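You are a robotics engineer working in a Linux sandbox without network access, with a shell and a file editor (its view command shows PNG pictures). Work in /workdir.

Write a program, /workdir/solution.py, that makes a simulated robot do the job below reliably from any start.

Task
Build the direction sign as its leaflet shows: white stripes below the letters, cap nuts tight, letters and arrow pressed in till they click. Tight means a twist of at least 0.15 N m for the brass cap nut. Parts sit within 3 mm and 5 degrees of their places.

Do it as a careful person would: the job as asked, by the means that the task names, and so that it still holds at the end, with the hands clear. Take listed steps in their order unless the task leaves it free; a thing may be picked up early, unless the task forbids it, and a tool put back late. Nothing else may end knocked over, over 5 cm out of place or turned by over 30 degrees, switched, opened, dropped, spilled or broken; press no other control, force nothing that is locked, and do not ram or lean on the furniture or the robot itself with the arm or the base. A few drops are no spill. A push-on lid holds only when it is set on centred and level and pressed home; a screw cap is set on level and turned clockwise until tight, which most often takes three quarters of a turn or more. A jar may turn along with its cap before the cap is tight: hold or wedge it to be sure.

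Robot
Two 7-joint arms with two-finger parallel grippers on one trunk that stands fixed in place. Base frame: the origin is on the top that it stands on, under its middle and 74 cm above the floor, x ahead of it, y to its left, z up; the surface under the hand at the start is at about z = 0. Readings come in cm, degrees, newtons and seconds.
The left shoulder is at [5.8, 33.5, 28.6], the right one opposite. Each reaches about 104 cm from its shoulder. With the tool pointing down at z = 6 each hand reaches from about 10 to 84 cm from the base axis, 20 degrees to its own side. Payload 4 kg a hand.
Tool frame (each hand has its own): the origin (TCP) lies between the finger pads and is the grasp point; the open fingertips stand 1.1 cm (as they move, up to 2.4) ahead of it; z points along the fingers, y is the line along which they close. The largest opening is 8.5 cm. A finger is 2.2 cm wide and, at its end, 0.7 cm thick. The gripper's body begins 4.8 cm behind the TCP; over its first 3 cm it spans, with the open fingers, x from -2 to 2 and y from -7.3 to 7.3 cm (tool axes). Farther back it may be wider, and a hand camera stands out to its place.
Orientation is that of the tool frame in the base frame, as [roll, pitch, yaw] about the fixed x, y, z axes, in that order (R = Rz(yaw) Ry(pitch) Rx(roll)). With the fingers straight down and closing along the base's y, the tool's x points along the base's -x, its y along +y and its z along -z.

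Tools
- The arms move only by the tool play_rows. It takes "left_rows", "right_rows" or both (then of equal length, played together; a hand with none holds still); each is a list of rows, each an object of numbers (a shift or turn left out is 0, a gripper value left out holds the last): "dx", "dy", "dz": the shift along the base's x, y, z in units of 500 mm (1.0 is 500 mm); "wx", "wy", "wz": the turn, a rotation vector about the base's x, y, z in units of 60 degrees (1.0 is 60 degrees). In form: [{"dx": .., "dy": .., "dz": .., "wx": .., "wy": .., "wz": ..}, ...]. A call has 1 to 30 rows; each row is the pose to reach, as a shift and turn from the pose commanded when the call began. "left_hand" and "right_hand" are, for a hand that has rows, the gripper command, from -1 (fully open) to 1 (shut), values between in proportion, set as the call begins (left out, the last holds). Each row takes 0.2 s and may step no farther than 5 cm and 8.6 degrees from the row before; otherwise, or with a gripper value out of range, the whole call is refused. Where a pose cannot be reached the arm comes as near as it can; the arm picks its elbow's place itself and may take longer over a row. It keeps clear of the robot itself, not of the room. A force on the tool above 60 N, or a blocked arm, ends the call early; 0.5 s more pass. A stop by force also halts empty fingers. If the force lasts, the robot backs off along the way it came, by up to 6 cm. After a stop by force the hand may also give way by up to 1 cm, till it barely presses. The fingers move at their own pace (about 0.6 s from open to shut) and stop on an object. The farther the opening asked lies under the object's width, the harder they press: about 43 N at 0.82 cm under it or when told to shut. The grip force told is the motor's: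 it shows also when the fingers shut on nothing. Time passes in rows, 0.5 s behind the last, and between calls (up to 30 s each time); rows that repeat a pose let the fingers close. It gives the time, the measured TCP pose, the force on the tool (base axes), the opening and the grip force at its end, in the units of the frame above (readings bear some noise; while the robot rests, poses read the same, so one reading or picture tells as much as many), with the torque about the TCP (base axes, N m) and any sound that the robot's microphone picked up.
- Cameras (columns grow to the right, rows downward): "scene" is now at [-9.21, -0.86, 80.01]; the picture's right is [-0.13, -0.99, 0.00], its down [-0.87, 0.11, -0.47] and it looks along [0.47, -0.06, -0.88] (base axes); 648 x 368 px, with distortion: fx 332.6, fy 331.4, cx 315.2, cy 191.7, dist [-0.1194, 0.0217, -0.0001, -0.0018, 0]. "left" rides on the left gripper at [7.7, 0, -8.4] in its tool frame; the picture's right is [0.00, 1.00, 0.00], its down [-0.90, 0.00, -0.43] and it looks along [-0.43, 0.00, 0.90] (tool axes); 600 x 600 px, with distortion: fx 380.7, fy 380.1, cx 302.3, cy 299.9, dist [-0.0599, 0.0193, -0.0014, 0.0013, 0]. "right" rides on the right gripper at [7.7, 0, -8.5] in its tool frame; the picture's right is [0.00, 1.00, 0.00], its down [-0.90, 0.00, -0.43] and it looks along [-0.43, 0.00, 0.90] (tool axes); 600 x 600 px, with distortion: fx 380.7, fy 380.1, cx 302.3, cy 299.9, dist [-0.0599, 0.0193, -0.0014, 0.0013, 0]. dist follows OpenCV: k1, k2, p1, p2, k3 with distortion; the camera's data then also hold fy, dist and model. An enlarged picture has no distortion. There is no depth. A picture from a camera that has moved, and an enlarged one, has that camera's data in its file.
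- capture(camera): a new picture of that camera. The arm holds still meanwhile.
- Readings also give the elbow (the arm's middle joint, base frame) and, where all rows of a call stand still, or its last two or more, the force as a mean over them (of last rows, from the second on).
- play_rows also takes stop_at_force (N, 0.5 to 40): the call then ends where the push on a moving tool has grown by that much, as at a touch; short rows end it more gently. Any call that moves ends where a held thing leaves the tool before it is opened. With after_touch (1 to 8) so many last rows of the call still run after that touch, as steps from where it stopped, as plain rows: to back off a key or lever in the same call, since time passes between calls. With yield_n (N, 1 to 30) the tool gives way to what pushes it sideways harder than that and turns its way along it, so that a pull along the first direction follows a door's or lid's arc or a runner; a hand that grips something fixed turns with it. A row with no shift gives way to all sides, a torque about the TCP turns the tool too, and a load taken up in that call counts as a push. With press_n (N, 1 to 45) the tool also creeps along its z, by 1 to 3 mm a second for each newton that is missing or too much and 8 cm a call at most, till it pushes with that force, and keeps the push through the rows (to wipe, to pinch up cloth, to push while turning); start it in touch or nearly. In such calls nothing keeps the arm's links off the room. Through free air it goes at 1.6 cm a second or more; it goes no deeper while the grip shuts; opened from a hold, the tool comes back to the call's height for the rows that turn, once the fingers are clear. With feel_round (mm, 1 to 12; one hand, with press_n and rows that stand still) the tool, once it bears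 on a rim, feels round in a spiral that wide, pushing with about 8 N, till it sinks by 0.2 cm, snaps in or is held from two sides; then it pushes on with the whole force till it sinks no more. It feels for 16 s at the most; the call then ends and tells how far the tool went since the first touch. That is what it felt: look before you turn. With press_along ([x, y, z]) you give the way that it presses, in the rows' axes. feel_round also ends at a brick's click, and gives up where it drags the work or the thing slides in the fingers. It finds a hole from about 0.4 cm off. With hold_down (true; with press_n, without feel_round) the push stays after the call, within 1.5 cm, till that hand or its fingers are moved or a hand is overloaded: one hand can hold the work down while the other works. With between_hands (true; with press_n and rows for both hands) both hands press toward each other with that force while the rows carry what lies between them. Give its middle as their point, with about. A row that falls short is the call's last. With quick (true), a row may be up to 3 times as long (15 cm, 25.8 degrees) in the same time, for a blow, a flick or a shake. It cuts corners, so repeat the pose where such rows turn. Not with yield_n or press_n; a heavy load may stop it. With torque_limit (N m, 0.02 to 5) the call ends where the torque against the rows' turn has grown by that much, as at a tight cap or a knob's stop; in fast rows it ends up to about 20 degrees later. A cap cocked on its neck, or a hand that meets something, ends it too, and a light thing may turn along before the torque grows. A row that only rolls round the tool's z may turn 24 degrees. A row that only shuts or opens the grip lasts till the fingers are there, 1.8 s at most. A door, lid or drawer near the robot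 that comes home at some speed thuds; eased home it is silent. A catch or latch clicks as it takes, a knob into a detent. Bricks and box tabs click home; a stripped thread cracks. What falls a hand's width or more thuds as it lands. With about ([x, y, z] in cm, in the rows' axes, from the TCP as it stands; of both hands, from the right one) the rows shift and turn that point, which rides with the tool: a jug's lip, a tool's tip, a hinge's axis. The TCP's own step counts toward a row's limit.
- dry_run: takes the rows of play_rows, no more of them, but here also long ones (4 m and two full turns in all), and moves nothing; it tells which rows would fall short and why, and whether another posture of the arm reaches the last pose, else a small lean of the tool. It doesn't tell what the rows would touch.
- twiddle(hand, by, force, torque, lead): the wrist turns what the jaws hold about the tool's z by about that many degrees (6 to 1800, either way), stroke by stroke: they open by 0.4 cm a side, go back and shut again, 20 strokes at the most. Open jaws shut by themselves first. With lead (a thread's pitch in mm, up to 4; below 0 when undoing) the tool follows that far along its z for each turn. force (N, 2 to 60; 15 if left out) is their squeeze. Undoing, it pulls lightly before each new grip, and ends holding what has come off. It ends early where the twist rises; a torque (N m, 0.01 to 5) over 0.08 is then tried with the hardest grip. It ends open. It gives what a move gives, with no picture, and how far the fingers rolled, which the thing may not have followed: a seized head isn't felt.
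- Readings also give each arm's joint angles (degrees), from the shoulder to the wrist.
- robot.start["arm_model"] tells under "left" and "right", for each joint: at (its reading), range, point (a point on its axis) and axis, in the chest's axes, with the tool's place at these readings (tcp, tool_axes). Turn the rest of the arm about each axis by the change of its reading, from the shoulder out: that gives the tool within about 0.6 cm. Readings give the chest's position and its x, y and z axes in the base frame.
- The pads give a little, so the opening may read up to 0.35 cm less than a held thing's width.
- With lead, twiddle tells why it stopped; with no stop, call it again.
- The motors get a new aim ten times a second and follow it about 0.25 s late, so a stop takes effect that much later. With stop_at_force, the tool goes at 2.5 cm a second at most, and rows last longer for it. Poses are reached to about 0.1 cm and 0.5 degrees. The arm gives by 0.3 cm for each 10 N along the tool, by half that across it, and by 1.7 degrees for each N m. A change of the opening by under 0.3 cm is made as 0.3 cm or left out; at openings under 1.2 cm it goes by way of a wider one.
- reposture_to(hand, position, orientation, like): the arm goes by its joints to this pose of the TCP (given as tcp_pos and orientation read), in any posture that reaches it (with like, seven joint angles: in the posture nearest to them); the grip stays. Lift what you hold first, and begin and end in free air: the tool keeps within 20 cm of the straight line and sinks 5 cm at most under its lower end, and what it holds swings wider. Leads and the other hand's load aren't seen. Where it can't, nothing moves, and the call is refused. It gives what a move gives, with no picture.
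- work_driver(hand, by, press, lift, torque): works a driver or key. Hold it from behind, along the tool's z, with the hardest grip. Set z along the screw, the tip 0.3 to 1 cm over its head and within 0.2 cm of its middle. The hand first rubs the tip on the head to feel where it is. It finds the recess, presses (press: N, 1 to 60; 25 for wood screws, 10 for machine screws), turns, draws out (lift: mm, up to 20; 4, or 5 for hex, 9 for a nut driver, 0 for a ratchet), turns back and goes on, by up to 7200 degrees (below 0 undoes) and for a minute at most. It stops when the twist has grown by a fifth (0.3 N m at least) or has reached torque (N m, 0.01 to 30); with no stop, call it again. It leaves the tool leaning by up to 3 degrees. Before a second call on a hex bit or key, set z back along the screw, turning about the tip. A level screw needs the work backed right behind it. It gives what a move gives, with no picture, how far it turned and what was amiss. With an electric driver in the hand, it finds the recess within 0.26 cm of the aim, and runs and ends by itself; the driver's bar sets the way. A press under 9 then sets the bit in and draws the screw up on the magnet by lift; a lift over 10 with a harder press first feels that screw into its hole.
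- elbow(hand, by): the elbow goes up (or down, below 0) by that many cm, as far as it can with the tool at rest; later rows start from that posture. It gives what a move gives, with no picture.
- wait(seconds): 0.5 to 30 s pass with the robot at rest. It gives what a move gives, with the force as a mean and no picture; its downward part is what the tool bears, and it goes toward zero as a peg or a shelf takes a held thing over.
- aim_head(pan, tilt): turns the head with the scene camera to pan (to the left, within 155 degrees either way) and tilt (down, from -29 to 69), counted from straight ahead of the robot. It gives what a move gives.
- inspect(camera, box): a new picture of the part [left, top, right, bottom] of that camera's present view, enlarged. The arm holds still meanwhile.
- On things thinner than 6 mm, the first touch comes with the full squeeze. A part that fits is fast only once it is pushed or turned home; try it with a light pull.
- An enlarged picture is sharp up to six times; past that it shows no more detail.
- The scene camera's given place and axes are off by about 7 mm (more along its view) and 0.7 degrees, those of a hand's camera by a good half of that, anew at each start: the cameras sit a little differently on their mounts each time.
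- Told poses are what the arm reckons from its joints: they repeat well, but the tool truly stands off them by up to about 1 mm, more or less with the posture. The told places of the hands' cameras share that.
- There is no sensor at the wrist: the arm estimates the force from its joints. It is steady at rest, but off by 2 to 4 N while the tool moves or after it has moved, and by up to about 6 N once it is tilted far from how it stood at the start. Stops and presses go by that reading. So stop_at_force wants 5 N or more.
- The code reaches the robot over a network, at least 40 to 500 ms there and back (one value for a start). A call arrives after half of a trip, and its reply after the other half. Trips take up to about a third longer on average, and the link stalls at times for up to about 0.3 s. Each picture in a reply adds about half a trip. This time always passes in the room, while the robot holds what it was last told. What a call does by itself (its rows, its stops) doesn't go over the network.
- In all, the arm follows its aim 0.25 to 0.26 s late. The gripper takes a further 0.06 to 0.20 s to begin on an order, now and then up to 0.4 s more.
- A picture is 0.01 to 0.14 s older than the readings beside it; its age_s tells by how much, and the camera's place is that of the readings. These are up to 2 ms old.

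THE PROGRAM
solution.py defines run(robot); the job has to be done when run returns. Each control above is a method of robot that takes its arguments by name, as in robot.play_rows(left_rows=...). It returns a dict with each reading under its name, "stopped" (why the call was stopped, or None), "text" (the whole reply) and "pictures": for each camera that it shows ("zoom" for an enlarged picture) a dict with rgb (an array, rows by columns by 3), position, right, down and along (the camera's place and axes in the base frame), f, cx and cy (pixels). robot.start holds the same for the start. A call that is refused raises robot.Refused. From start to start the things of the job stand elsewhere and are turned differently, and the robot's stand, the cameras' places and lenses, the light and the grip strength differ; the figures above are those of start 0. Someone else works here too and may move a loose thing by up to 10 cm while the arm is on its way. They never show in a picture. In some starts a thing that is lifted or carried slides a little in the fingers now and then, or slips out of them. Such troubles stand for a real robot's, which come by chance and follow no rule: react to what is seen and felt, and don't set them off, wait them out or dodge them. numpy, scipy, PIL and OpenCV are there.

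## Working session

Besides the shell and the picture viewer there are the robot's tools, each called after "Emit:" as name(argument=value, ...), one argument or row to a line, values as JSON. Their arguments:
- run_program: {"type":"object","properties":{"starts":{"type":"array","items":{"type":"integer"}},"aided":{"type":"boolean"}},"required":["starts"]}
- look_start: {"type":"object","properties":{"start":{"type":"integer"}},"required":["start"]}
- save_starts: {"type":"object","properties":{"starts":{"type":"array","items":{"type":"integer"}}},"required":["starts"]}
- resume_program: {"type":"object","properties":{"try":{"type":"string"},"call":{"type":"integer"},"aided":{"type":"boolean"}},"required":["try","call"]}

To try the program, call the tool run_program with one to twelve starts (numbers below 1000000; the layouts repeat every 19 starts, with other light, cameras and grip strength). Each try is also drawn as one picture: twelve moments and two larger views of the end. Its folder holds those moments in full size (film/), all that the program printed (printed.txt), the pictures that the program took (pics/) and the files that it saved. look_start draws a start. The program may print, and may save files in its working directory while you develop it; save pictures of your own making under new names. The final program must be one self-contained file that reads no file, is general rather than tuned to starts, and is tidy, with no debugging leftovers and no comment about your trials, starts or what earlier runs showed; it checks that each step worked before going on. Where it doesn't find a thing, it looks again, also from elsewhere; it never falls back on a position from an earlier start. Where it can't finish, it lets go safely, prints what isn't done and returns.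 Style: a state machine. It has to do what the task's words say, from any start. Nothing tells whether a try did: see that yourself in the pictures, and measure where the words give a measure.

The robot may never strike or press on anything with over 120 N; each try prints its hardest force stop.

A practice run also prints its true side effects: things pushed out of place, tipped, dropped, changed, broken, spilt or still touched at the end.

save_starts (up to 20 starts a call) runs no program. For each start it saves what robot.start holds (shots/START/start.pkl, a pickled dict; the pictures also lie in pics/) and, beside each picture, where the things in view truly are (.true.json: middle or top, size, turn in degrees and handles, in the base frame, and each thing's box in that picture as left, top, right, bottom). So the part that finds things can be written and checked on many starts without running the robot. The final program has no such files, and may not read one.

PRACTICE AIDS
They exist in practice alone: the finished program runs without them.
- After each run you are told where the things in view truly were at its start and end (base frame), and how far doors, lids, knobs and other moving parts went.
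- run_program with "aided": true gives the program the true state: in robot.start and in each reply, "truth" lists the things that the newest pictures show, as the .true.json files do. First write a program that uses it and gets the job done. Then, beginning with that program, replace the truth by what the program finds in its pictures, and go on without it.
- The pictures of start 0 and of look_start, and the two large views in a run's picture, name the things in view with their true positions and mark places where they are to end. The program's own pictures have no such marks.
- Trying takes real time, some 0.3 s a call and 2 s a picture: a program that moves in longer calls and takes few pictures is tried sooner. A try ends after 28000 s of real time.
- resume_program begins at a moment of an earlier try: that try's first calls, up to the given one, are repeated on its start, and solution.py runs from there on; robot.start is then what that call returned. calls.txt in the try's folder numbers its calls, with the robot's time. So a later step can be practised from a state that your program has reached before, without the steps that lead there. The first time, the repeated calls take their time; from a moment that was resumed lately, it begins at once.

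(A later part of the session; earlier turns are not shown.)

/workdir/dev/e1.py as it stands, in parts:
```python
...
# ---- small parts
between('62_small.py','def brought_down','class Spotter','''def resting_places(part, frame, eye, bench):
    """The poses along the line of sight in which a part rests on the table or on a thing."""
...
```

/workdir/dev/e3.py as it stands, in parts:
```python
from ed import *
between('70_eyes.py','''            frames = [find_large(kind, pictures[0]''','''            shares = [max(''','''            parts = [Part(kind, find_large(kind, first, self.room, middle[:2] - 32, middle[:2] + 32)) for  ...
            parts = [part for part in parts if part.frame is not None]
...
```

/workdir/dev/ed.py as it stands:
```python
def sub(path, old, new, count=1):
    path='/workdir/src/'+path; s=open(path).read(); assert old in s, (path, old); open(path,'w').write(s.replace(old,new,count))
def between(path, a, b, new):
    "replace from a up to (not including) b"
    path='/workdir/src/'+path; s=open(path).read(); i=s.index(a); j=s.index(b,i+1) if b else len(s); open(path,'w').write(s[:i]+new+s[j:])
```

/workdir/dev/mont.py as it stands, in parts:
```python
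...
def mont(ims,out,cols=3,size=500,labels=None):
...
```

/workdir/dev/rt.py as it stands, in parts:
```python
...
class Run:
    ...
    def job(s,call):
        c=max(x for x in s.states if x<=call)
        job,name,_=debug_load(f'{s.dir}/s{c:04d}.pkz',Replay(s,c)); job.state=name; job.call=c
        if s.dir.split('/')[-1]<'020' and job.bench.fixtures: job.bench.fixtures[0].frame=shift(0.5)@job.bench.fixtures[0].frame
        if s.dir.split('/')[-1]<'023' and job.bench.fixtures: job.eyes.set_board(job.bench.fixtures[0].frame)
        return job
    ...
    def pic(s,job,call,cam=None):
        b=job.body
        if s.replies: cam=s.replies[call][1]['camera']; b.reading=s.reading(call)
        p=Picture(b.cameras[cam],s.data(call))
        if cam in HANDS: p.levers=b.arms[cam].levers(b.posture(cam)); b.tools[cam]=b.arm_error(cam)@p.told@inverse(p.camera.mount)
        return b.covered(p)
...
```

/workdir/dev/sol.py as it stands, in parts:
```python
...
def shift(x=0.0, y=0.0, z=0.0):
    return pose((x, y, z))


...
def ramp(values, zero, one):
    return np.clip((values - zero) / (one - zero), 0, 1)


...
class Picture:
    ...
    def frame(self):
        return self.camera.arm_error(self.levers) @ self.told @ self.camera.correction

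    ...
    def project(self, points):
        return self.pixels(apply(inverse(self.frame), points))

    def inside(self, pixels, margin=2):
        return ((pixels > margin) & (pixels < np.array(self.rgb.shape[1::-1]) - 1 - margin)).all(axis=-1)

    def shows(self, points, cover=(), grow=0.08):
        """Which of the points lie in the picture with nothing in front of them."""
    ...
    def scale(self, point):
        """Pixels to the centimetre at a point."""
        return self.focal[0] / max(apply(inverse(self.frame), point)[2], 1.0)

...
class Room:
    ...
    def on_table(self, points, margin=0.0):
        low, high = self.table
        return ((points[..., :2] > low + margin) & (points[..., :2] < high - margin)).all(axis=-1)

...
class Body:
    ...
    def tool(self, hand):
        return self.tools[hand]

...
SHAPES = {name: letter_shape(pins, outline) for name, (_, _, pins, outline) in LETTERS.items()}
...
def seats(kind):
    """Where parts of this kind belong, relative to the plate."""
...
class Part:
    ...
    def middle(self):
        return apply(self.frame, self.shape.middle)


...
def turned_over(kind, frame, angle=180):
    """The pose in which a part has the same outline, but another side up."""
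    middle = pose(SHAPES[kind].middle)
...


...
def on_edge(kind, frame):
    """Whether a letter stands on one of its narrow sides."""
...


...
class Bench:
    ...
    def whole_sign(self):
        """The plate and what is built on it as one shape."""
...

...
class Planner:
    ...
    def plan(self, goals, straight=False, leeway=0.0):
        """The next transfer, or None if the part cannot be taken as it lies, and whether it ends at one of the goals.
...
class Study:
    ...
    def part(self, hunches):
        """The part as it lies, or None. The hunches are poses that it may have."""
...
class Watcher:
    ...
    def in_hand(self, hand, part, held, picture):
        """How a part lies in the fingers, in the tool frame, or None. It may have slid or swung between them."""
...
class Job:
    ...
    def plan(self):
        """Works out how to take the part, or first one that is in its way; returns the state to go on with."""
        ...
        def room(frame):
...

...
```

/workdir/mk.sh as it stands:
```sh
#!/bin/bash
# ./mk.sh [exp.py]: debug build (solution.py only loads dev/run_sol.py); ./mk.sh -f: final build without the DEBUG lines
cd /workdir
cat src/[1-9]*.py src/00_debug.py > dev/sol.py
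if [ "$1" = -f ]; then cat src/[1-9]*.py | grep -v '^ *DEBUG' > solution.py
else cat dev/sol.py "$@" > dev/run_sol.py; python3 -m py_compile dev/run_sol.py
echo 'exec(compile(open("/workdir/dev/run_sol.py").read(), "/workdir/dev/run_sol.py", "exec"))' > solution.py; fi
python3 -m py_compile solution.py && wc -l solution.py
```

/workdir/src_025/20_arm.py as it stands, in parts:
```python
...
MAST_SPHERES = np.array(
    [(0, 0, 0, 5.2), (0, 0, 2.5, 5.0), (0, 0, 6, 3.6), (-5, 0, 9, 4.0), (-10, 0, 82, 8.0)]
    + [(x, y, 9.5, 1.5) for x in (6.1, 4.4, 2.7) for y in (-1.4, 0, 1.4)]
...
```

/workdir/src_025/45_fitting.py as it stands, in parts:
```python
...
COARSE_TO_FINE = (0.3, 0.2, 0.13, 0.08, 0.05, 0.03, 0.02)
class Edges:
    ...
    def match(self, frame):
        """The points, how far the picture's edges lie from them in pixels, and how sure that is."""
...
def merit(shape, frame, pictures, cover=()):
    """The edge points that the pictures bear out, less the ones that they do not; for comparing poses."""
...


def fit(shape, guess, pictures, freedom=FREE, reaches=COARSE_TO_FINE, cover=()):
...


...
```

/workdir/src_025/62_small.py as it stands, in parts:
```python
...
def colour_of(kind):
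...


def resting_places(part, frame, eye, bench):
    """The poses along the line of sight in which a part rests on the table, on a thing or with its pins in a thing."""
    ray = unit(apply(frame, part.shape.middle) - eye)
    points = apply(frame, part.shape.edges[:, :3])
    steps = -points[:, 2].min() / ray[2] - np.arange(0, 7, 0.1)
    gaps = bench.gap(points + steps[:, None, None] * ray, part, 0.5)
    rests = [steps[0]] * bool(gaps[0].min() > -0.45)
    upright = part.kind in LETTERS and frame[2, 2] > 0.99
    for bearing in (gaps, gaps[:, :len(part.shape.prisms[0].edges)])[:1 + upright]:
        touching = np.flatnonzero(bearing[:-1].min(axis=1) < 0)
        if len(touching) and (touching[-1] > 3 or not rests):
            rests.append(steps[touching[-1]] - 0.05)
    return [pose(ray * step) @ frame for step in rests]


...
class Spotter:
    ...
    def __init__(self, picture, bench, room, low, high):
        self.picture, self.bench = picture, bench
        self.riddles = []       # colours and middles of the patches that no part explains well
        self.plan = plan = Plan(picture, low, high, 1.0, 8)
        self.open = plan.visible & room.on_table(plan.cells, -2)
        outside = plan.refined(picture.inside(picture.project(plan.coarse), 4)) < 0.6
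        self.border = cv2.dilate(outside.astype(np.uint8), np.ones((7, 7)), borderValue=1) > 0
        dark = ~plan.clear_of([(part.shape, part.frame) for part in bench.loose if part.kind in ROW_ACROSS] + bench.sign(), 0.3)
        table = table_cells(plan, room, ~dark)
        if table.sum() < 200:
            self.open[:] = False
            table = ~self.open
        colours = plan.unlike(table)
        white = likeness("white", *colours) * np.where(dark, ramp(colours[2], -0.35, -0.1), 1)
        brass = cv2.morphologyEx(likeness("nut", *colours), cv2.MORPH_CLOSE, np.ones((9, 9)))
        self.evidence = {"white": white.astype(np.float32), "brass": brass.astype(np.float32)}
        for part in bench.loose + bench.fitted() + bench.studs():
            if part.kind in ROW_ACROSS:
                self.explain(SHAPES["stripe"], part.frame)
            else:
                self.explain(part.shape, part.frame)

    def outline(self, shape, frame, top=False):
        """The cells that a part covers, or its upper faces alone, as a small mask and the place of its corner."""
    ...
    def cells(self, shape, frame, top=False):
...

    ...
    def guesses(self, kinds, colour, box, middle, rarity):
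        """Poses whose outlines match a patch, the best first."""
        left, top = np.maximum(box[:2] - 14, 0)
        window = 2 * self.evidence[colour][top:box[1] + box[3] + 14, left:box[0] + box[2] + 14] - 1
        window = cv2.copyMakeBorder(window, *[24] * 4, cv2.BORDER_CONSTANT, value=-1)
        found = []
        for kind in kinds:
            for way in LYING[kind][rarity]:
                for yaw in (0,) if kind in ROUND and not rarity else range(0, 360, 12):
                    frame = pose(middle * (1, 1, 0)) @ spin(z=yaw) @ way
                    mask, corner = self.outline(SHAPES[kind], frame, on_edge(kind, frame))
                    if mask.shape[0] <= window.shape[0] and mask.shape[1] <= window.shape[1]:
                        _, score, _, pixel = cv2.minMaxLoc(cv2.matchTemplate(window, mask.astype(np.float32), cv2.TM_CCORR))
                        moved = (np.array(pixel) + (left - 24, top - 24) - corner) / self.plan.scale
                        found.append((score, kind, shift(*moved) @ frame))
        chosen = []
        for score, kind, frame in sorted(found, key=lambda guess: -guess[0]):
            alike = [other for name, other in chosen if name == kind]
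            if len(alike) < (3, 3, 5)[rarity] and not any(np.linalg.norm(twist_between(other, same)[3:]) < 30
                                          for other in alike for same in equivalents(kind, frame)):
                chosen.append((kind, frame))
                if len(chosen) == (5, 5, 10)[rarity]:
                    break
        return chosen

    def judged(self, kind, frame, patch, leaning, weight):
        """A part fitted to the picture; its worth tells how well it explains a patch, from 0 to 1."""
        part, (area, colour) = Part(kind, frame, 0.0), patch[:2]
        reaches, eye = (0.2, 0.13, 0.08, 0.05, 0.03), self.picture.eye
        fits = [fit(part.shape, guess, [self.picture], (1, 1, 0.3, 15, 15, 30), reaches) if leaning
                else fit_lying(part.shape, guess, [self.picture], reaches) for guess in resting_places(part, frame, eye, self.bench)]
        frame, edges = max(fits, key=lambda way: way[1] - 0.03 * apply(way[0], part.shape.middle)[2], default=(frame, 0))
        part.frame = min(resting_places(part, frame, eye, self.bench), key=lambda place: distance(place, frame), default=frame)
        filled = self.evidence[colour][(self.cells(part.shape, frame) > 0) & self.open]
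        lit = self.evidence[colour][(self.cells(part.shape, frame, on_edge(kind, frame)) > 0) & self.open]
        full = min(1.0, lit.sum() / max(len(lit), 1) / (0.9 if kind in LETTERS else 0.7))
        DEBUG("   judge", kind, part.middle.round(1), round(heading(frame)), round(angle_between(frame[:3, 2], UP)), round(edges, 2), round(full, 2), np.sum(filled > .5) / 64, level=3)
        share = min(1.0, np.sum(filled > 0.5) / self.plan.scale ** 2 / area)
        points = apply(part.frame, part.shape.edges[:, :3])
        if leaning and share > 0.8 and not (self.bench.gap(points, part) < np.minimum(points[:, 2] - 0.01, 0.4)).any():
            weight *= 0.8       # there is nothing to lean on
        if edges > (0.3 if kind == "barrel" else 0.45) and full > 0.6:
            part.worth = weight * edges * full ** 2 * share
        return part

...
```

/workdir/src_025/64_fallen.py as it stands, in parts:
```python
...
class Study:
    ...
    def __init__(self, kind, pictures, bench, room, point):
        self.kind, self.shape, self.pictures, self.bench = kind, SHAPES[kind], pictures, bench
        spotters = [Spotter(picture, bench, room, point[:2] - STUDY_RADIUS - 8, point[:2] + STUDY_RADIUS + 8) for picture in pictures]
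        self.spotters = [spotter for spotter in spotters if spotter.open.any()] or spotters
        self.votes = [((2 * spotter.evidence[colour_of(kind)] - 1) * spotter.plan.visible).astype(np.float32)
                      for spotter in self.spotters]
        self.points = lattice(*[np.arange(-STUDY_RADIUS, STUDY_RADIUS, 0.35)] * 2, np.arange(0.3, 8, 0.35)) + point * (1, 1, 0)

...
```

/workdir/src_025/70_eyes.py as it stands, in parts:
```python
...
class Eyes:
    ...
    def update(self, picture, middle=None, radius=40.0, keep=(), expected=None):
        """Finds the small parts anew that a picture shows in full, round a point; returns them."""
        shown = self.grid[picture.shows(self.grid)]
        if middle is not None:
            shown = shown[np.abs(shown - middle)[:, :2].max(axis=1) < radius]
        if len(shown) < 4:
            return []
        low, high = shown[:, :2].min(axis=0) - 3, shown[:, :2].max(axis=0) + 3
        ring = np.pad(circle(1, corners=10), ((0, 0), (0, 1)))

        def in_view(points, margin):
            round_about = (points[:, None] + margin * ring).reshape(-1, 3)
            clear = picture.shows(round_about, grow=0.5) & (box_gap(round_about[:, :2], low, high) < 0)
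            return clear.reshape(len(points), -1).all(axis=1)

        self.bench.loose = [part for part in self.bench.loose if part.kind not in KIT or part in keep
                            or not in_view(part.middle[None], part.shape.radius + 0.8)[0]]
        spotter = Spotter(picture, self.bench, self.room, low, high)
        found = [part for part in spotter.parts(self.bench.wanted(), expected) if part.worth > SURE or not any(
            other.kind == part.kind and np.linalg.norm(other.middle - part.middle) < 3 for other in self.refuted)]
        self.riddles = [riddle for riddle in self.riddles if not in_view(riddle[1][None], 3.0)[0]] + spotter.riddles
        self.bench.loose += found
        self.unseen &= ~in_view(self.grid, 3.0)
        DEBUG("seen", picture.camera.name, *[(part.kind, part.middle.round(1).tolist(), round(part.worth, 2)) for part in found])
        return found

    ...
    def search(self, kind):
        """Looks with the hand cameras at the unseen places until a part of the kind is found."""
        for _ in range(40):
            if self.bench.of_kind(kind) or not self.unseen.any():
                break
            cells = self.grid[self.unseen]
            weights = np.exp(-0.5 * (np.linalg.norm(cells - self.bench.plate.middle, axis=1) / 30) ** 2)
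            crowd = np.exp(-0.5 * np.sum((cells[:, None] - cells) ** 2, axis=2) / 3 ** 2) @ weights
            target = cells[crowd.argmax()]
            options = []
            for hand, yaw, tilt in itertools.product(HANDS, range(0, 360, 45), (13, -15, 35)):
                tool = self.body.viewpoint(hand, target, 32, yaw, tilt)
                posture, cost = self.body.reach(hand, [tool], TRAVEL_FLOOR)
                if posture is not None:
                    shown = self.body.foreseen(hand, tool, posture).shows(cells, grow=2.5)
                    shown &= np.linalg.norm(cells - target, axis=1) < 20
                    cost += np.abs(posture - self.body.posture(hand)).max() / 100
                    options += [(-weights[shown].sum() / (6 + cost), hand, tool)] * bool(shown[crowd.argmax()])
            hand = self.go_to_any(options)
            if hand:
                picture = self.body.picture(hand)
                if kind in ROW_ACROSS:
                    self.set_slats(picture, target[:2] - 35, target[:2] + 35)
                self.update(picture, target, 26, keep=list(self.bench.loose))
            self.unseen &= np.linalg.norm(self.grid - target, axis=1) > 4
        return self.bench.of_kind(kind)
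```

View /workdir/view/a.png

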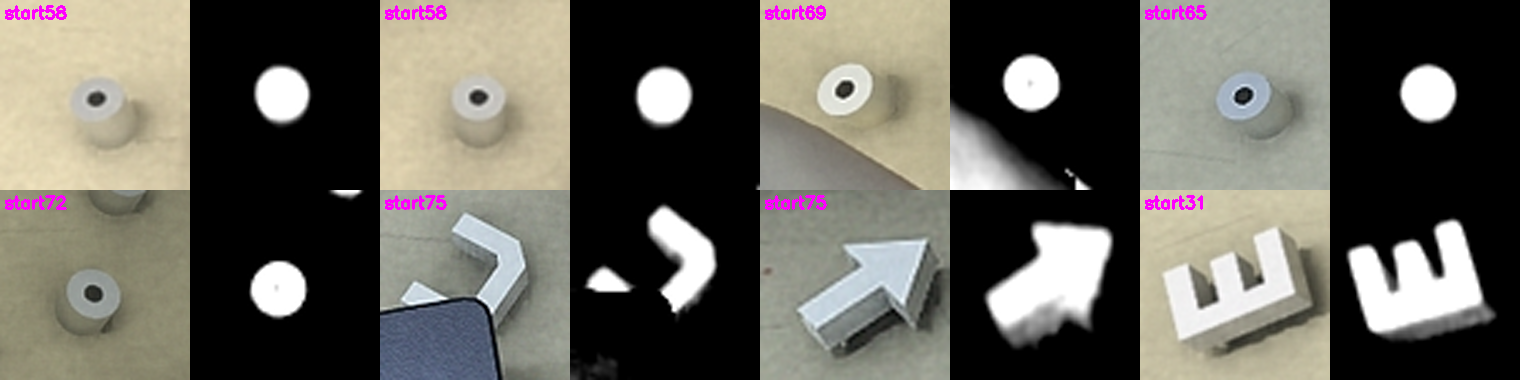

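```bash
cd /workdir/dev && python3 - <<'EOF'
from ed import *
sub('62_small.py','''                    mask, corner = self.outline(SHAPES[kind], frame, on_edge(kind, frame))
                    if mask.shape[0] <= window.shape[0] and mask.shape[1] <= window.shape[1]:
                        _, score, _, pixel = cv2.minMaxLoc(cv2.matchTemplate(window, mask.astype(np.float32), cv2.TM_CCORR))
                        moved = (np.array(pixel) + (left - 24, top - 24) - corner) / self.plan.scale
                        found.append((score, kind, shift(*moved) @ frame))
''','''                    for top_only in {on_edge(kind, frame), dull_sides(kind, frame)}:
                        mask, corner = self.outline(SHAPES[kind], frame, top_only)
                        if mask.shape[0] <= window.shape[0] and mask.shape[1] <= window.shape[1]:
                            _, score, _, pixel = cv2.minMaxLoc(cv2.matchTemplate(window, mask.astype(np.float32), cv2.TM_CCORR))
                            moved = (np.array(pixel) + (left - 24, top - 24) - corner) / self.plan.scale
                            found.append((score, kind, shift(*moved) @ frame))
''')
sub('62_small.py',"self.cells(part.shape, frame, on_edge(kind, frame)) > 0","self.cells(part.shape, frame, dull_sides(kind, frame)) > 0")
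sub('62_small.py','''def resting_places(''','''def dull_sides(kind, frame):
    """Whether a white part's sides may take on the table's colour."""
    return kind == "barrel" or on_edge(kind, frame)


def resting_places(''')
EOF
cd .. && ./mk.sh >/dev/null && cd dev && python3 q59.py 027_start58 51 20.7 027_start58 44.9 -7.9 027_start69 21.1 42.7 027_start65 32 35 | cut -c1-200; D=3 python3 q59.py 027_start75 63.3 24.2 | grep -E "6[1-5]\.[0-9 ] +2[2-6]" | cut -c1-120 | head -30
```

```text
027_start58 [('barrel', array([50.4, 20.5,  0.9]), 0.6)]
027_start58 [('barrel', array([44.3, -7.9,  0.9]), 0.65)]
027_start69 [('barrel', array([21.2, 42.7,  0.9]), 0.61)]
027_start65 [('barrel', array([31.6, 34.5,  0.9]), 0.68)]
  blob white [63.6 24.   1. ] 11.7
   judge arrow [63.3 23.8  1.3] -42 24 0.39 0.88 10.203125
   judge arrow [62.8 23.6  1.3] -59 24 0.54 0.84 10.484375
   judge I [63.3 24.2  0.6] 175 90 0.59 0.98 9.015625
   judge I [63.4 24.   0.6] -91 90 0.56 0.94 8.5625
   judge X [63.1 23.9  1.4] -121 18 0.3 0.83 10.78125
   judge I [63.3 24.2  0.6] -80 90 0.6 0.98 9.125
   judge I [62.9 24.   1.1] 127 93 0.61 0.99 9.171875
   judge arrow [62.2 23.5  2. ] -77 27 0.54 0.87 10.328125
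   judge C [62.8 23.7  1.8] 78 29 0.34 0.93 10.609375
   judge E [62.3 23.5  2.1] 78 26 0.37 0.88 10.96875
   judge arrow [62.7 23.5  1.5] -59 3 0.81 0.85 11.015625
   judge I [62.9 23.8  1.2] -62 88 0.52 0.95 8.984375
   judge I [63.3 24.2  0.6] -63 90 0.59 0.98 9.125
   judge I [62.9 24.   1.1] 125 93 0.6 0.99 9.171875
   judge arrow [63.6 23.8  0.6] -56 180 0.7 0.88 11.5
   judge I [62.6 23.9  1.4] -145 0 0.62 0.95 8.84375
   judge I [63.3 24.2  0.6] -145 180 0.51 0.98 9.125
   judge W [61.8 23.6  2.1] -167 64 0.5 0.85 10.09375
   judge C [63.1 23.7  1.5] -92 28 0.31 0.87 10.125
   judge T [63.4 24.3  0.6] 45 180 0.36 0.89 9.28125
   judge X [63.6 23.9  0.6] -115 180 0.37 0.8 10.828125
   judge C [62.3 23.   2.1] -14 90 0.38 0.9 8.96875
   judge arrow [63.5 23.9  0.6] 132 180 0.41 0.78 9.828125
   judge C [62.6 23.6  1.9] 159 48 0.39 1.0 9.109375
```

```bash
cd /workdir/dev && python3 - <<'EOF'
from ed import *
sub('20_arm.py',"(-5, 0, 9, 4.0), (-10, 0, 82, 8.0)]","(-5, 0, 9, 4.0), (-9, 0, 10, 4.0), (-12.5, 0, 10, 3.5), (-10, 0, 82, 8.0)]")
sub('62_small.py',"self.open = plan.visible & room.on_table(plan.cells, -2)","self.open = plan.visible & room.on_table(plan.cells, -2) & (room.gap(plan.cells) > -2.5)")
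sub('62_small.py',"np.where(dark, ramp(colours[2], -0.35, -0.1), 1)","np.where(dark, ramp(colours[2], -0.35, -0.1), ramp(colours[2], -1.1, -0.8))")
sub('64_fallen.py',"* spotter.plan.visible).astype","* spotter.open).astype")
sub('70_eyes.py',"self.update(picture, target, 26, keep=list(self.bench.loose))","self.update(picture, target, 26, keep=[part for part in self.bench.loose if part.worth > SURE])")
sub('70_eyes.py','''        self.bench.loose = [part for part in self.bench.loose if part.kind not in KIT or part in keep
                            or not in_view(part.middle[None], part.shape.radius + 0.8)[0]]
''','''        former = [part for part in self.bench.loose if part.kind in KIT and part not in keep and in_view(part.middle[None], part.shape.radius + 0.8)[0]]
        self.bench.loose = [part for part in self.bench.loose if part not in former]
''')
sub('70_eyes.py','''        self.bench.loose += found
''','''        self.riddles += [(colour_of(part.kind), part.middle) for part in former
                         if part.worth > SURE and all(other.kind != part.kind for other in found)]
        self.bench.loose += found
''')
EOF
./R58; W=210 ./L 027_start65 560 640 | grep -v -E "^\[[0-9]+ [0-9]+s\] (play_rows|large|capture|inspect)" | head -60
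```

```text
024 19 24s b [66, 70, 76, 65] n 4 CEITWXa ['I0.46', 'X0.43', 'C0.49'] [[34, 42]]
024 20 7s b [64, 73, 72, 71] n 3 CEITWXa 
024 24 8s b [64, 74, 73, 72] n 4 CEITWXa 
024 26 13s b [72, 68, 68, 79] n 4 CEITWXa 
024 27 9s b [62, 64, 64, 62] n 4 CEITWXa 
024 28 8s b [73, 86, 79, 72] n 4 CEITWXa 
024 31 11s b [65, 69, 63, 71] n 4 CEITWXa ['E0.38'] 
024 32 7s b [61, 67, 66, 70] n 4 CEITXa 
024 34 7s b [67, 72, 63, 71] n 2 CEITWXa 
024 35 7s b [65, 68, 69, 72] n 4 CEITWXa 
sure 142 weak 4
027 58 6s b [72, 61, 64, 59] n 3 CEITWXa 
027 59 7s b [67, 72, 71, 71] n 4 CEITWXa 
027 61 11s b [77, 88, 69, 83] n 3 CEITWXa ['T0.45'] [[14, 4]]
027 63 8s b [71, 67, 71, 72] n 4 CEITWXa 
027 65 9s b [68, 69, 68, 70] n 4 CEITWXa 
027 66 8s b [67, 78, 79, 80] n 4 CEITWXa 
027 69 8s b [65, 65, 58, 72] n 4 CEITWXa 
027 70 9s b [60, 69, 71, 65] n 4 CEITWXa 
027 72 11s b [63, 30, 72, 78, 79] n 2 CEITWXa [[2, 30]]
027 75 13s b [71, 70, 75, 29] n 4 EIITWX ['I0.44'] [[64, 24], [11, -3]]
sure 142 weak 4
[562 1123s] studied I [ 33.9 -27.6 2.5] [ 33.98 -27.39 1.79] -168 0 0.85 [206, 204, 204, 204, 203, 202]
[562 1123s] == choose I left cpu 128
[562 1123s] plan I [ 34. -27.4 1.8] left final [ 37.2 -15.7 3.6] 0 cost 1.5 grasp 4.2 15 -0.28 0.35 0.8
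[562 1123s] == look I left cpu 129
[564 1139s] seen left ('I', [33.8, -27.6, 4.2], 0.34)
[568 1150s] reposture left [ 56. 65. -40. 23. 30. 99. -69.] [ 68. 65. 0. 18. 5. 101. 50.]
[574 1166s] studied I [ 33.9 -27.5 2.4] [ 33.96 -27.39 1.8 ] -168 0 0.71 [96, 95, 95, 82, 80, 79]
[574 1166s] plan I [ 34. -27.4 1.8] left final [ 37.2 -15.7 3.6] 0 cost 0.2 grasp 4.2 0 0.55 0.65 1.0
[574 1166s] == take I left cpu 149
[578 1188s] refined I [ 34.02 -27.374 1.68 ] [ 0.06 0.01 -0.12 0.24 0.42 -0.07] [1. 0.96] [ 79. -122. -105. -102. 73. 73.] 1 3 tilt 0
[578 1188s] plan I [ 34. -27.4 1.7] left final [ 37.2 -15.7 3.6] 0 cost 1.8 grasp 4.2 15 -0.28 0.2 0.67
[578 1188s] == take I left cpu 152
[581 1196s] refined I [ 33.99 -27.339 1.889] [ 0.02 -0.04 0.21 0. -0.02 -0.22] [1. 0.93] [ 77. -109. -102. -107. 73. 73.] 1 3 tilt 0
[581 1196s] plan I [ 34. -27.3 1.9] left final [ 37.2 -15.7 3.6] 0 cost 1.3 grasp 4.2 15 -0.41 0.4 0.85
[581 1196s] == take I left cpu 153
[584 1200s] refined I [ 33.989 -27.335 1.882] [ 0. -0. -0.01 -0. -0. 0.02] [1. 0.95] [ 80. -113. -72. -101. 75. 74.] 1 3 tilt 0
[587 1206s] gripped 4.2 38.7 [-1.5 0.8 2.6] [ 0.044 0.077 -0.112 -0.076 0.091 0.264]
[589 1208s] == aim I left cpu 155
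[592 1212s] in hand I [ 0.18 0.006 -0.342 0.1 -3.452 -0.319] 0.96 opening 4.2
[593 1212s] plate [ 33.487 -13.315 0.05 ] -87.4 [-0.138 0.65 0.04 -0.017 -0.093 4.556] 0.23 0.15
[593 1212s] == follow_sign I left cpu 156
[593 1212s] reposture left [ 75. 58. 39. 50. -22. 91. -136.] [ 0. -25. 0. 75. 0. 108. -130.]
[595 1218s] == aim I left cpu 157
[598 1224s] in hand I [ 0.005 0.001 0.009 0.026 -0.434 -0.043] 0.97 opening 4.2
[599 1224s] plate [ 33.475 -10.335 0.049] -85.71 [-0.016 -0.084 0.049 -0.148 -0.037 -0.31 ] 0.72 0.71
[602 1227s] in hand I [-0. 0.014 0.01 0.005 -0.298 0.016] 0.96 opening 4.2
[603 1227s] plate [ 33.473 -10.324 0.042] -85.68 [-0.011 -0.001 -0.008 -0.013 -0.039 0.023] 0.79 0.74
[603 1227s] seat green [-0.012 0.002 -0.004 0. -0.001 0.019] 0.93
[603 1227s] == insert I left cpu 158
[604 1228s] over the seat [-0.001 0.016 0.057 -0.228 -0.236 0.113] [-1.3 -1.7 0.5]
[605 1230s] inserted I height 0.396 [-2.4 0.3 0.8] [ 0.039 -0.032 0.014 0.072 0.264 0.11 ]
[605 1230s] == release I left cpu 158
[607 1233s] == check I left cpu 158
[608 1233s] seated I [-0.025 -0.007 -0.069 0.22 -2.437 0.23 ] 0.99 [ 33.486 -10.287 0.039] -85.66
[608 1233s] == press I left cpu 158
[611 1238s] touch [ 0.008 0.039 -0.021] [-2.2 -0.2 -1.2]
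[612 1241s] pressed [ 0.078 -0.081 -0.071] [-11. 12.9 45.6] 0
[615 1245s] == check I left cpu 159
[616 1245s] seated I [-0.048 -0.041 -0.083 0.268 -1.376 0.263] 0.99 [ 33.474 -10.317 0.037] -85.69
[616 1245s] == press I left cpu 159
[619 1250s] touch [0.031 0.051 0.021] [ 0.3 -0.5 1.1]
[621 1254s] pressed [ 0.061 -0.099 -0.08 ] [-10.6 13.4 49. ] 0
[624 1258s] == check I left cpu 159
[625 1258s] seated I [-0.044 -0.061 -0.085 0.544 -0.991 0.341] 1.0 [ 33.486 -10.326 0.036] -85.69
[625 1258s] == press I left cpu 159
[628 1263s] touch [-0.032 0.071 -0.029] [-0.5 1.5 1. ]
[630 1267s] pressed [ 0.048 -0.069 -0.049] [-10.6 14.6 49.2] 0
[632 1270s] TROUBLE the left hand fell short of its pose: out of reach [ 38. -11.9 7.7] 0.0
[632 1270s] == recover I left cpu 160
[633 1271s] == check I left cpu 160
[634 1271s] seated I [-0.019 -0.027 -0.064 0.161 -0.107 0.163] 1.0 [ 33.501 -10.325 0.034] -85.75
[634 1271s] == choose I left cpu 160
[634 1271s] plan E [22. 35.3 1.4] right final [37.6 -4.4 3.6] 0 cost 0.5 grasp 4.2 0 0.0 0.45 0.83
[634 1271s] == look E right cpu 160
[638 1282s] seen right ('E', [21.9, 35.3, 1.4], 0.91)
[638 1282s] plan E [21.9 35.3 1.4] right final [37.6 -4.4 3.6] 0 cost 0.5 grasp 4.2 0 0.0 0.45 0.83
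[638 1282s] == take E right cpu 161
[640 1284s] refined E [21.937 35.338 1.38 ] [ 0. -0. -0.02 -0. -0.03 0.05] [1. 0.95] [ 250. -27. -85. -861. 214. 214. 213. 214.] 3 1 tilt 0
```

```bash
cd /workdir/dev && cat > q60.py <<'EOF'
from rt import *
import sys,re
# q60 runs: merits of the I's rolls in each in-hand / seated picture
sol.DEBUG_LEVEL=0
for name in sys.argv[1:]:
    r=Run(name); out=[]
    for l in open(r.dir+'/log.txt'):
        m=re.match(r'\[(\d+) \S+ (in hand|seated) I ',l)
        if not m: continue
        c=int(m[1]); j=r.job(c-1); p=r.pic(j,c); hand=p.camera.name; sh=SHAPES['I']
        if m[2]=='in hand':
            if j.held is None: continue
            h=j.watcher.in_hand(hand,j.part,j.held,p); cover=[]
            if h is None: continue
            f=j.body.tool(hand)@h
        else:
            cover=[(j.bench.whole_sign(),j.bench.plate.frame)]
            f=fit(sh,j.bench.plate.frame@seats('I')[0],[p],(0.1,0.1,0.5,3,3,0.5),COARSE_TO_FINE[1:],cover)[0]
        out.append(f"{c}{m[2][0]}:"+','.join(str(round(merit(sh,turned_over('I',f,a),[p],cover))) for a in (0,90,180,270)))
    print(name[:3],name[9:],' '.join(out[:7]),flush=True)
EOF
sed -n '/^def merit/,/^def /p' ../src/45_fitting.py; (python3 q60.py 027_start65 027_start58 027_start59 027_start69 027_start72 > /tmp/a.txt 2>&1 & python3 q60.py 024_start19 024_start24 024_start26 024_start27 024_start28 024_start31 >/tmp/b.txt 2>&1; wait); cat /tmp/a.txt /tmp/b.txt | cut -c1-220
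```

```text
def merit(shape, frame, pictures, cover=()):
    """The edge points that the pictures bear out, less the ones that they do not; for comparing poses."""
    return sum(np.sum(2 * Edges(picture, shape, frame, 0.025, cover).match(frame)[2] - 1.2) for picture in pictures)


def fit(shape, guess, pictures, freedom=FREE, reaches=COARSE_TO_FINE, cover=()):
027 65 592i:61,97,9,53 598i:62,105,10,50 602i:62,99,9,49 608s:56,86,28,32 616s:68,107,-2,50 625s:68,102,5,48 634s:68,107,-1,53
027 58 766i:49,39,13,-18 787i:86,13,51,59 791i:81,14,34,57 797s:82,82,17,14 804s:69,34,14,5
027 59 585i:70,11,39,37 589i:68,8,21,36 596s:66,66,18,34 603s:65,31,-2,9
027 69 1548i:78,65,22,3 1552i:71,59,8,-6 1563s:73,73,3,2 1571s:67,31,-4,2
027 72 586i:61,44,30,11 604i:75,51,38,44 608i:80,62,45,65 615s:77,77,15,38 622s:66,45,-1,39
024 19 561i:66,16,-7,37 565i:65,-1,-10,24 575s:68,-2,-13,27 583s:64,25,-13,6
024 24 554i:49,40,14,-8 575i:83,71,33,9 579i:84,65,0,1 590s:68,69,3,-5 597s:64,27,-9,7
024 26 561i:48,35,10,-2 581i:70,54,12,0 585i:79,58,-3,0 595s:75,75,4,2 602s:64,27,-9,5
024 27 586i:65,28,8,35 590i:67,23,12,39 596s:90,22,12,56 604s:65,30,-7,19
024 28 590i:59,-4,22,50 594i:90,19,39,64 600s:71,72,8,8 607s:72,40,4,8
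024 31 644i:83,62,51,14 648i:76,65,35,10 654s:80,80,19,25 662s:67,38,4,21
```

```bash
cd /workdir/dev && cat q51.py; for s in 63 61 75 70 72 58 65; do echo "== $s"; grep -E "TROUBLE|DROP|drop" ../runs/027_start$s/log.txt | sed 's/  */ /g; s/TROUBLE //; s/ \[[^]]*\] [0-9.]*$//' | awk '{k=$0; sub(/^\[[^]]*\] /,"",k); if (k!=p) {printf "%s%s", (NR>1?" | ":""), substr($0,1,70)} else printf "+"; p=k} END{print ""}' | cut -c1-900; done
```

```text
from rt import *
import sys, collections
r=Run(sys.argv[1]); j=r.job(int(sys.argv[2])); 
part=j.part or j.bench.of_kind('nut')[0]
self=Planner(j.body,j.bench,part,np.zeros((0,3)))
import inspect as I, textwrap
src=textwrap.dedent(I.getsource(Planner.sweep))
src=src.replace("        if all(self.gap(apply(step, tips))","        print(way.round(1),lean.round(),round(yaw),round(back,1),[round(float(self.gap(apply(step, tips)).min()),1) for step in path],[round(float((self.gap(apply(step, spheres[:, :3])) - spheres[:, 3]).min()),1) for step in path]) if not lean.any() else 0\n        if all(self.gap(apply(step, tips))")
src=src.replace("            if cost < math.inf:","            print('  reach',cost)\n            if cost < math.inf:")
exec(src,sol.__dict__)
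try: sol.sweep(self)
except Trouble as e: print(e)
print('plate',fmt(j.bench.plate.frame))
== 63
[588 1245s] TESTDROP I [24.7 -9.6 9.4] | [588 1245s] test drop | [614 1332s] the I can be neither taken nor pushed from where it lies+ | [811 2020s] no camera gets a view of the place | [1054 2923s] the I can be neither taken nor pushed from where it lies++++ | [1250 3604s] no camera gets a view of the place | [1553 4737s] the I can be neither taken nor pushed from where it lies | [1567 4790s] TESTDROP E [ 24.4 -18.7 13.6] | [1567 4790s] test drop | [1609 4919s] the E can be neither taken nor pushed from where it lies++ | [1784 5425s] TESTDROP X [27.7 -9.9 13.1] | [1784 5425s] test drop | [1816 5502s] the X is not in its seat | [1962 5850s] TESTDROP W [22.9 -2.3 9.8] | [1962 5850s] test drop | [2297 7064s] the W is not in its seat
== 61
[135 246s] the left arm was stopped: stopped in row 4 (left hand): the | [161 320s] the left arm was stopped: stopped in row 1 (left hand): the | [250 556s] the right hand fell short of its pose: stopped in row 3 (ri | [691 1467s] TESTDROP I [26.2 -1.9 9.1] | [691 1467s] test drop | [718 1569s] the E is not where it was | [789 1757s] the left hand fell short of its pose: out of reach | [854 1875s] TESTDROP E [ 29.9 -13.7 12.6] | [854 1875s] test drop | [943 2084s] TESTDROP X [33.2 -4.3 12.6] | [943 2084s] test drop | [960 2110s] the X is not in its seat | [1246 2768s] TESTDROP arrow [35.5 1.9 11.2] | [1246 2768s] test drop | [1271 2847s] the arrow is not where it was+++++++++
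== 75
[274 584s] TESTDROP nut [22.6 -8.3 11.3] | [274 584s] test drop | [506 1162s] the right arm was stopped: stopped in row 5 (right hand):  | [523 1196s] the right arm was stopped: stopped (right hand): the held  | [700 1609s] TESTDROP E [26.4 -1.3 9.5] | [700 1609s] test drop | [785 1843s] TESTDROP X [31.5 -8.4 12.6] | [785 1843s] test drop | [801 1881s] the X is not in its seat | [1014 2548s] the left hand cannot get to its pose+ | [1072 2749s] the right hand cannot get to its pose | [1204 3151s] the left hand cannot get to its pose | [1237 3275s] the right hand cannot get to its pose+ | [1487 4118s] the left hand cannot get to its pose | [1650 4748s] TESTDROP T [ 20.6 -10. 9.9] | [1650 4748s] test drop | [1661 4777s] the left hand cannot get to its pose
== 70
[100 224s] the barrel is not where it was | [156 321s] the left hand fell short of its pose: stopped in row 3 (lef | [169 341s] the left arm was stopped: stopped in row 13 (left hand): th | [316 580s] TESTDROP nut [22.8 4.4 10. ] | [316 580s] test drop | [397 766s] the left hand fell short of its pose: stopped in row 3 (lef | [656 1357s] TESTDROP I [30.4 -1.8 10.3] | [656 1357s] test drop | [949 2127s] no camera gets a view of the place+ | [1533 3700s] no I was found | [1707 4006s] TESTDROP C [27.4 8. 10.4] | [1707 4006s] test drop | [1810 4289s] the C does not go in | [1891 4458s] TESTDROP arrow [38.3 0.4 11.6] | [1891 4458s] test drop
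== 72
[665 1295s] TESTDROP X [ 37. -11.2 11.4] | [665 1295s] test drop | [816 1643s] the left hand fell short of its pose: out of reach | [831 1697s] TESTDROP W [ 42.8 -32.1 11.3] | [831 1697s] test drop | [975 2118s] no camera gets a view of the place++ | [1283 3226s] the W can be neither taken nor pushed from where it lies++ | [1338 3385s] TESTDROP C [ 34.3 -31.4 13.2] | [1338 3385s] test drop | [1367 3508s] the fingers touched something | [1616 4186s] the C is not where it was
== 58
[294 528s] TESTDROP nut [ 25. -29.4 12.1] | [294 528s] test drop | [308 568s] the left hand fell short of its pose: stopped in row 3 (lef | [327 599s] the nut is not in its seat | [533 1019s] the right arm was stopped: stopped in row 10 (right hand): | [817 1573s] TESTDROP E [ 33.4 -19.7 12.6] | [817 1573s] test drop | [840 1610s] the E is not in its seat | [967 1863s] TESTDROP X [ 38.1 -27.6 11.9] | [967 1863s] test drop | [985 1949s] the X is not where it was | [1155 2319s] TESTDROP C [ 26.7 -25.4 13.6] | [1155 2319s] test drop | [1396 2877s] TESTDROP arrow [ 34.8 -22.9 12.2] | [1396 2877s] test drop
== 65
[550 1088s] TESTDROP I [ 32.5 -22.4 9. ] | [550 1088s] test drop | [632 1270s] the left hand fell short of its pose: out of reach | [707 1385s] TESTDROP T [ 27.9 -21.8 13.5] | [707 1385s] test drop | [1039 2244s] no T was found | [1344 3110s] TESTDROP W [ 40.1 -20.5 13.3] | [1344 3110s] test drop | [1425 3249s] TESTDROP arrow [39. -4.9 12.7] | [1425 3249s] test drop
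```

```bash
cd /workdir/dev && cat > q61.py <<'EOF'
from rt import *
import sys
# q61 (run call x y)...: crop of the last hand picture before the call that shows the place
a=sys.argv[1:]; ims=[]; ls=[]; sol.DEBUG_LEVEL=0
for name,call,x,y in zip(a[::4],a[1::4],a[2::4],a[3::4]):
    r=Run('027_start'+name if name.isdigit() else name); m=np.array([float(x),float(y),2.5])
    for c in sorted((k for k in r.files if k<=int(call)),reverse=True)[:40]:
        j=r.job(c); p=r.pic(j,c)
        if p.camera.name!='scene' and p.inside(p.project(m[None]),60)[0] and p.shows(m[None])[0]:
            u,v=p.project(m[None])[0].astype(int); h=int(7*p.scale(m)); ims.append(p.rgb[max(v-h,0):v+h,max(u-h,0):u+h]); ls.append(f'{name} {c}'); break
mont(ims,'../view/a.png',cols=int(os.environ.get('C',4)),size=int(os.environ.get('S',360)),labels=ls)
EOF
python3 q61.py 63 600 20.2 -6.5  61 1256 32.6 3.5  75 1000 27.9 -6  70 680 34.4 -3.8  72 1283 47.1 -29.1  58 1175 26.7 -25.4  65 720 22 -21 72 1367 34.3 -31.4; W=150 ./L 027_start58 1155 1395 "seen left|seen right|studied|plan|sweep|TROUBLE" | cut -c1-130 | head -40
```

```text
[1155 2319s] TROUBLE test drop [ 26.7 -25.4 13.6] 8.43
[1158 2322s] seen left ('C', [23.4, -23.7, 2.7], 0.34)
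[1167 2352s] studied C [ 23.2 -23.6 3.3] [ 23.43 -23.65 2.81] -83 90 0.75 [313, 311, 310, 163, 152, -604]
[1180 2371s] plan C [ 23.6 -23.8 2.7] left by way of [36. -6.5 1.5] 61 cost 5.9 grasp 4.2 90 0.0 -0.75 0.23
[1183 2389s] seen left
[1195 2429s] studied C [ 23.1 -23.6 3.6] [ 23.44 -23.67 2.8 ] -110 90 0.79 [428, 230, 230, -674, -679, -714]
[1195 2429s] plan C [ 23.4 -23.7 2.8] left by way of [36. -6.5 1.5] 61 cost 5.5 grasp 4.2 90 0.0 -0.65 0.27
[1209 2467s] plan C [36. -6.1 1.8] right by way of [36. -6. 0.8] 0 cost 2.0 grasp 4.2 12 0.0 0.9 1.0
[1213 2481s] seen right ('C', [36.0, -5.2, 1.6], 0.5)
[1224 2496s] studied C [36.2 -5.2 1.9] [36.05 -5.18 1.56] 166 90 0.72 [288, 288, 288, 287, 287, 85]
[1224 2496s] plan C [36. -5.2 1.6] right by way of [36. -6.5 1.5] 61 cost 1.9 grasp 4.2 62 0.0 0.9 1.0
[1236 2533s] plan C [36. -6. 1.7] right by way of [36. -6. 0.8] 0 cost 2.0 grasp 4.2 12 0.0 0.9 1.0
[1239 2541s] seen right ('C', [35.9, -5.1, 1.6], 0.52)
[1239 2541s] plan C [35.9 -5.1 1.6] right by way of [36. -6.5 1.5] 61 cost 1.9 grasp 4.2 62 0.0 0.9 1.0
[1253 2568s] plan C [36. -6. 1.7] right by way of [36. -6. 0.8] 0 cost 2.0 grasp 4.2 12 0.0 0.9 1.0
[1256 2576s] seen right ('C', [35.9, -5.2, 1.6], 0.51)
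[1256 2576s] plan C [35.9 -5.2 1.6] right by way of [36. -6.5 1.5] 61 cost 1.9 grasp 4.2 62 0.0 0.9 1.0
[1268 2601s] plan C [36. -6. 1.8] right by way of [36. -6. 0.8] 0 cost 2.0 grasp 4.2 12 0.0 0.9 1.0
[1271 2608s] seen right ('C', [35.9, -5.1, 1.6], 0.54)
[1271 2608s] plan C [35.9 -5.1 1.6] right by way of [36. -6.5 1.5] 61 cost 1.9 grasp 4.2 62 0.0 0.9 1.0
[1283 2633s] plan C [36. -6. 1.7] right by way of [36. -6. 0.8] 0 cost 2.0 grasp 4.2 12 0.0 0.9 1.0
[1286 2640s] seen right ('C', [35.9, -5.1, 1.6], 0.51)
[1286 2640s] plan C [35.9 -5.1 1.6] right by way of [36. -6.5 1.5] 61 cost 1.9 grasp 4.2 62 0.0 0.9 1.0
[1299 2666s] plan C [36. -6.1 1.7] right by way of [36. -6. 0.8] 0 cost 2.0 grasp 4.2 12 0.0 0.9 1.0
[1302 2674s] seen right ('C', [36.0, -5.1, 1.6], 0.47)
[1313 2691s] studied C [36.2 -5.2 1.9] [35.98 -5.14 1.56] -176 90 0.69 [217, 216, 216, 215, 15, 14]
[1313 2691s] plan C [36. -5.1 1.6] right by way of [36. -6.5 1.5] 61 cost 1.9 grasp 4.2 62 0.0 0.9 1.0
[1325 2726s] plan C [36.1 -6. 1.8] right by way of [36. -6. 0.8] 0 cost 2.0 grasp 4.2 12 0.0 0.9 1.0
[1328 2733s] seen right ('C', [36.0, -5.1, 1.6], 0.51)
[1328 2733s] plan C [36. -5.1 1.6] right by way of [36. -6.5 1.5] 61 cost 1.9 grasp 4.2 62 0.0 0.9 1.0
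[1340 2757s] plan C [36. -6. 1.7] right by way of [36. -6. 0.8] 0 cost 2.0 grasp 4.2 12 0.0 0.9 1.0
[1343 2765s] seen right ('C', [35.9, -5.1, 1.6], 0.49)
[1354 2781s] studied C [36.1 -5.2 1.9] [35.91 -5.14 1.58] 169 90 0.71 [258, 256, 252, 26, 24, -106]
[1354 2781s] plan C [35.9 -5.1 1.6] right by way of [36. -6.5 1.5] 61 cost 1.9 grasp 4.2 62 0.0 0.9 1.0
[1366 2818s] plan C [36. -6. 1.8] right by way of [36. -6. 0.8] 0 cost 2.0 grasp 4.2 12 0.0 0.9 1.0
[1369 2826s] seen right ('C', [35.9, -5.1, 1.6], 0.51)
[1369 2826s] plan C [35.9 -5.1 1.6] right by way of [36. -6.5 1.5] 61 cost 1.9 grasp 4.2 62 0.0 0.9 1.0
[1381 2850s] plan arrow [58.4 1.3 1.4] right final [ 38.3 -33.4 3.6] 0 cost 4.0 grasp 5.2 -24 -0.82 0.4 0.88
[1386 2856s] seen right ('arrow', [58.5, 1.3, 1.4], 0.74)
[1386 2856s] plan arrow [58.5 1.3 1.4] right final [ 38.3 -33.4 3.6] 0 cost 4.0 grasp 5.2 -24 -0.82 0.4 0.88
```

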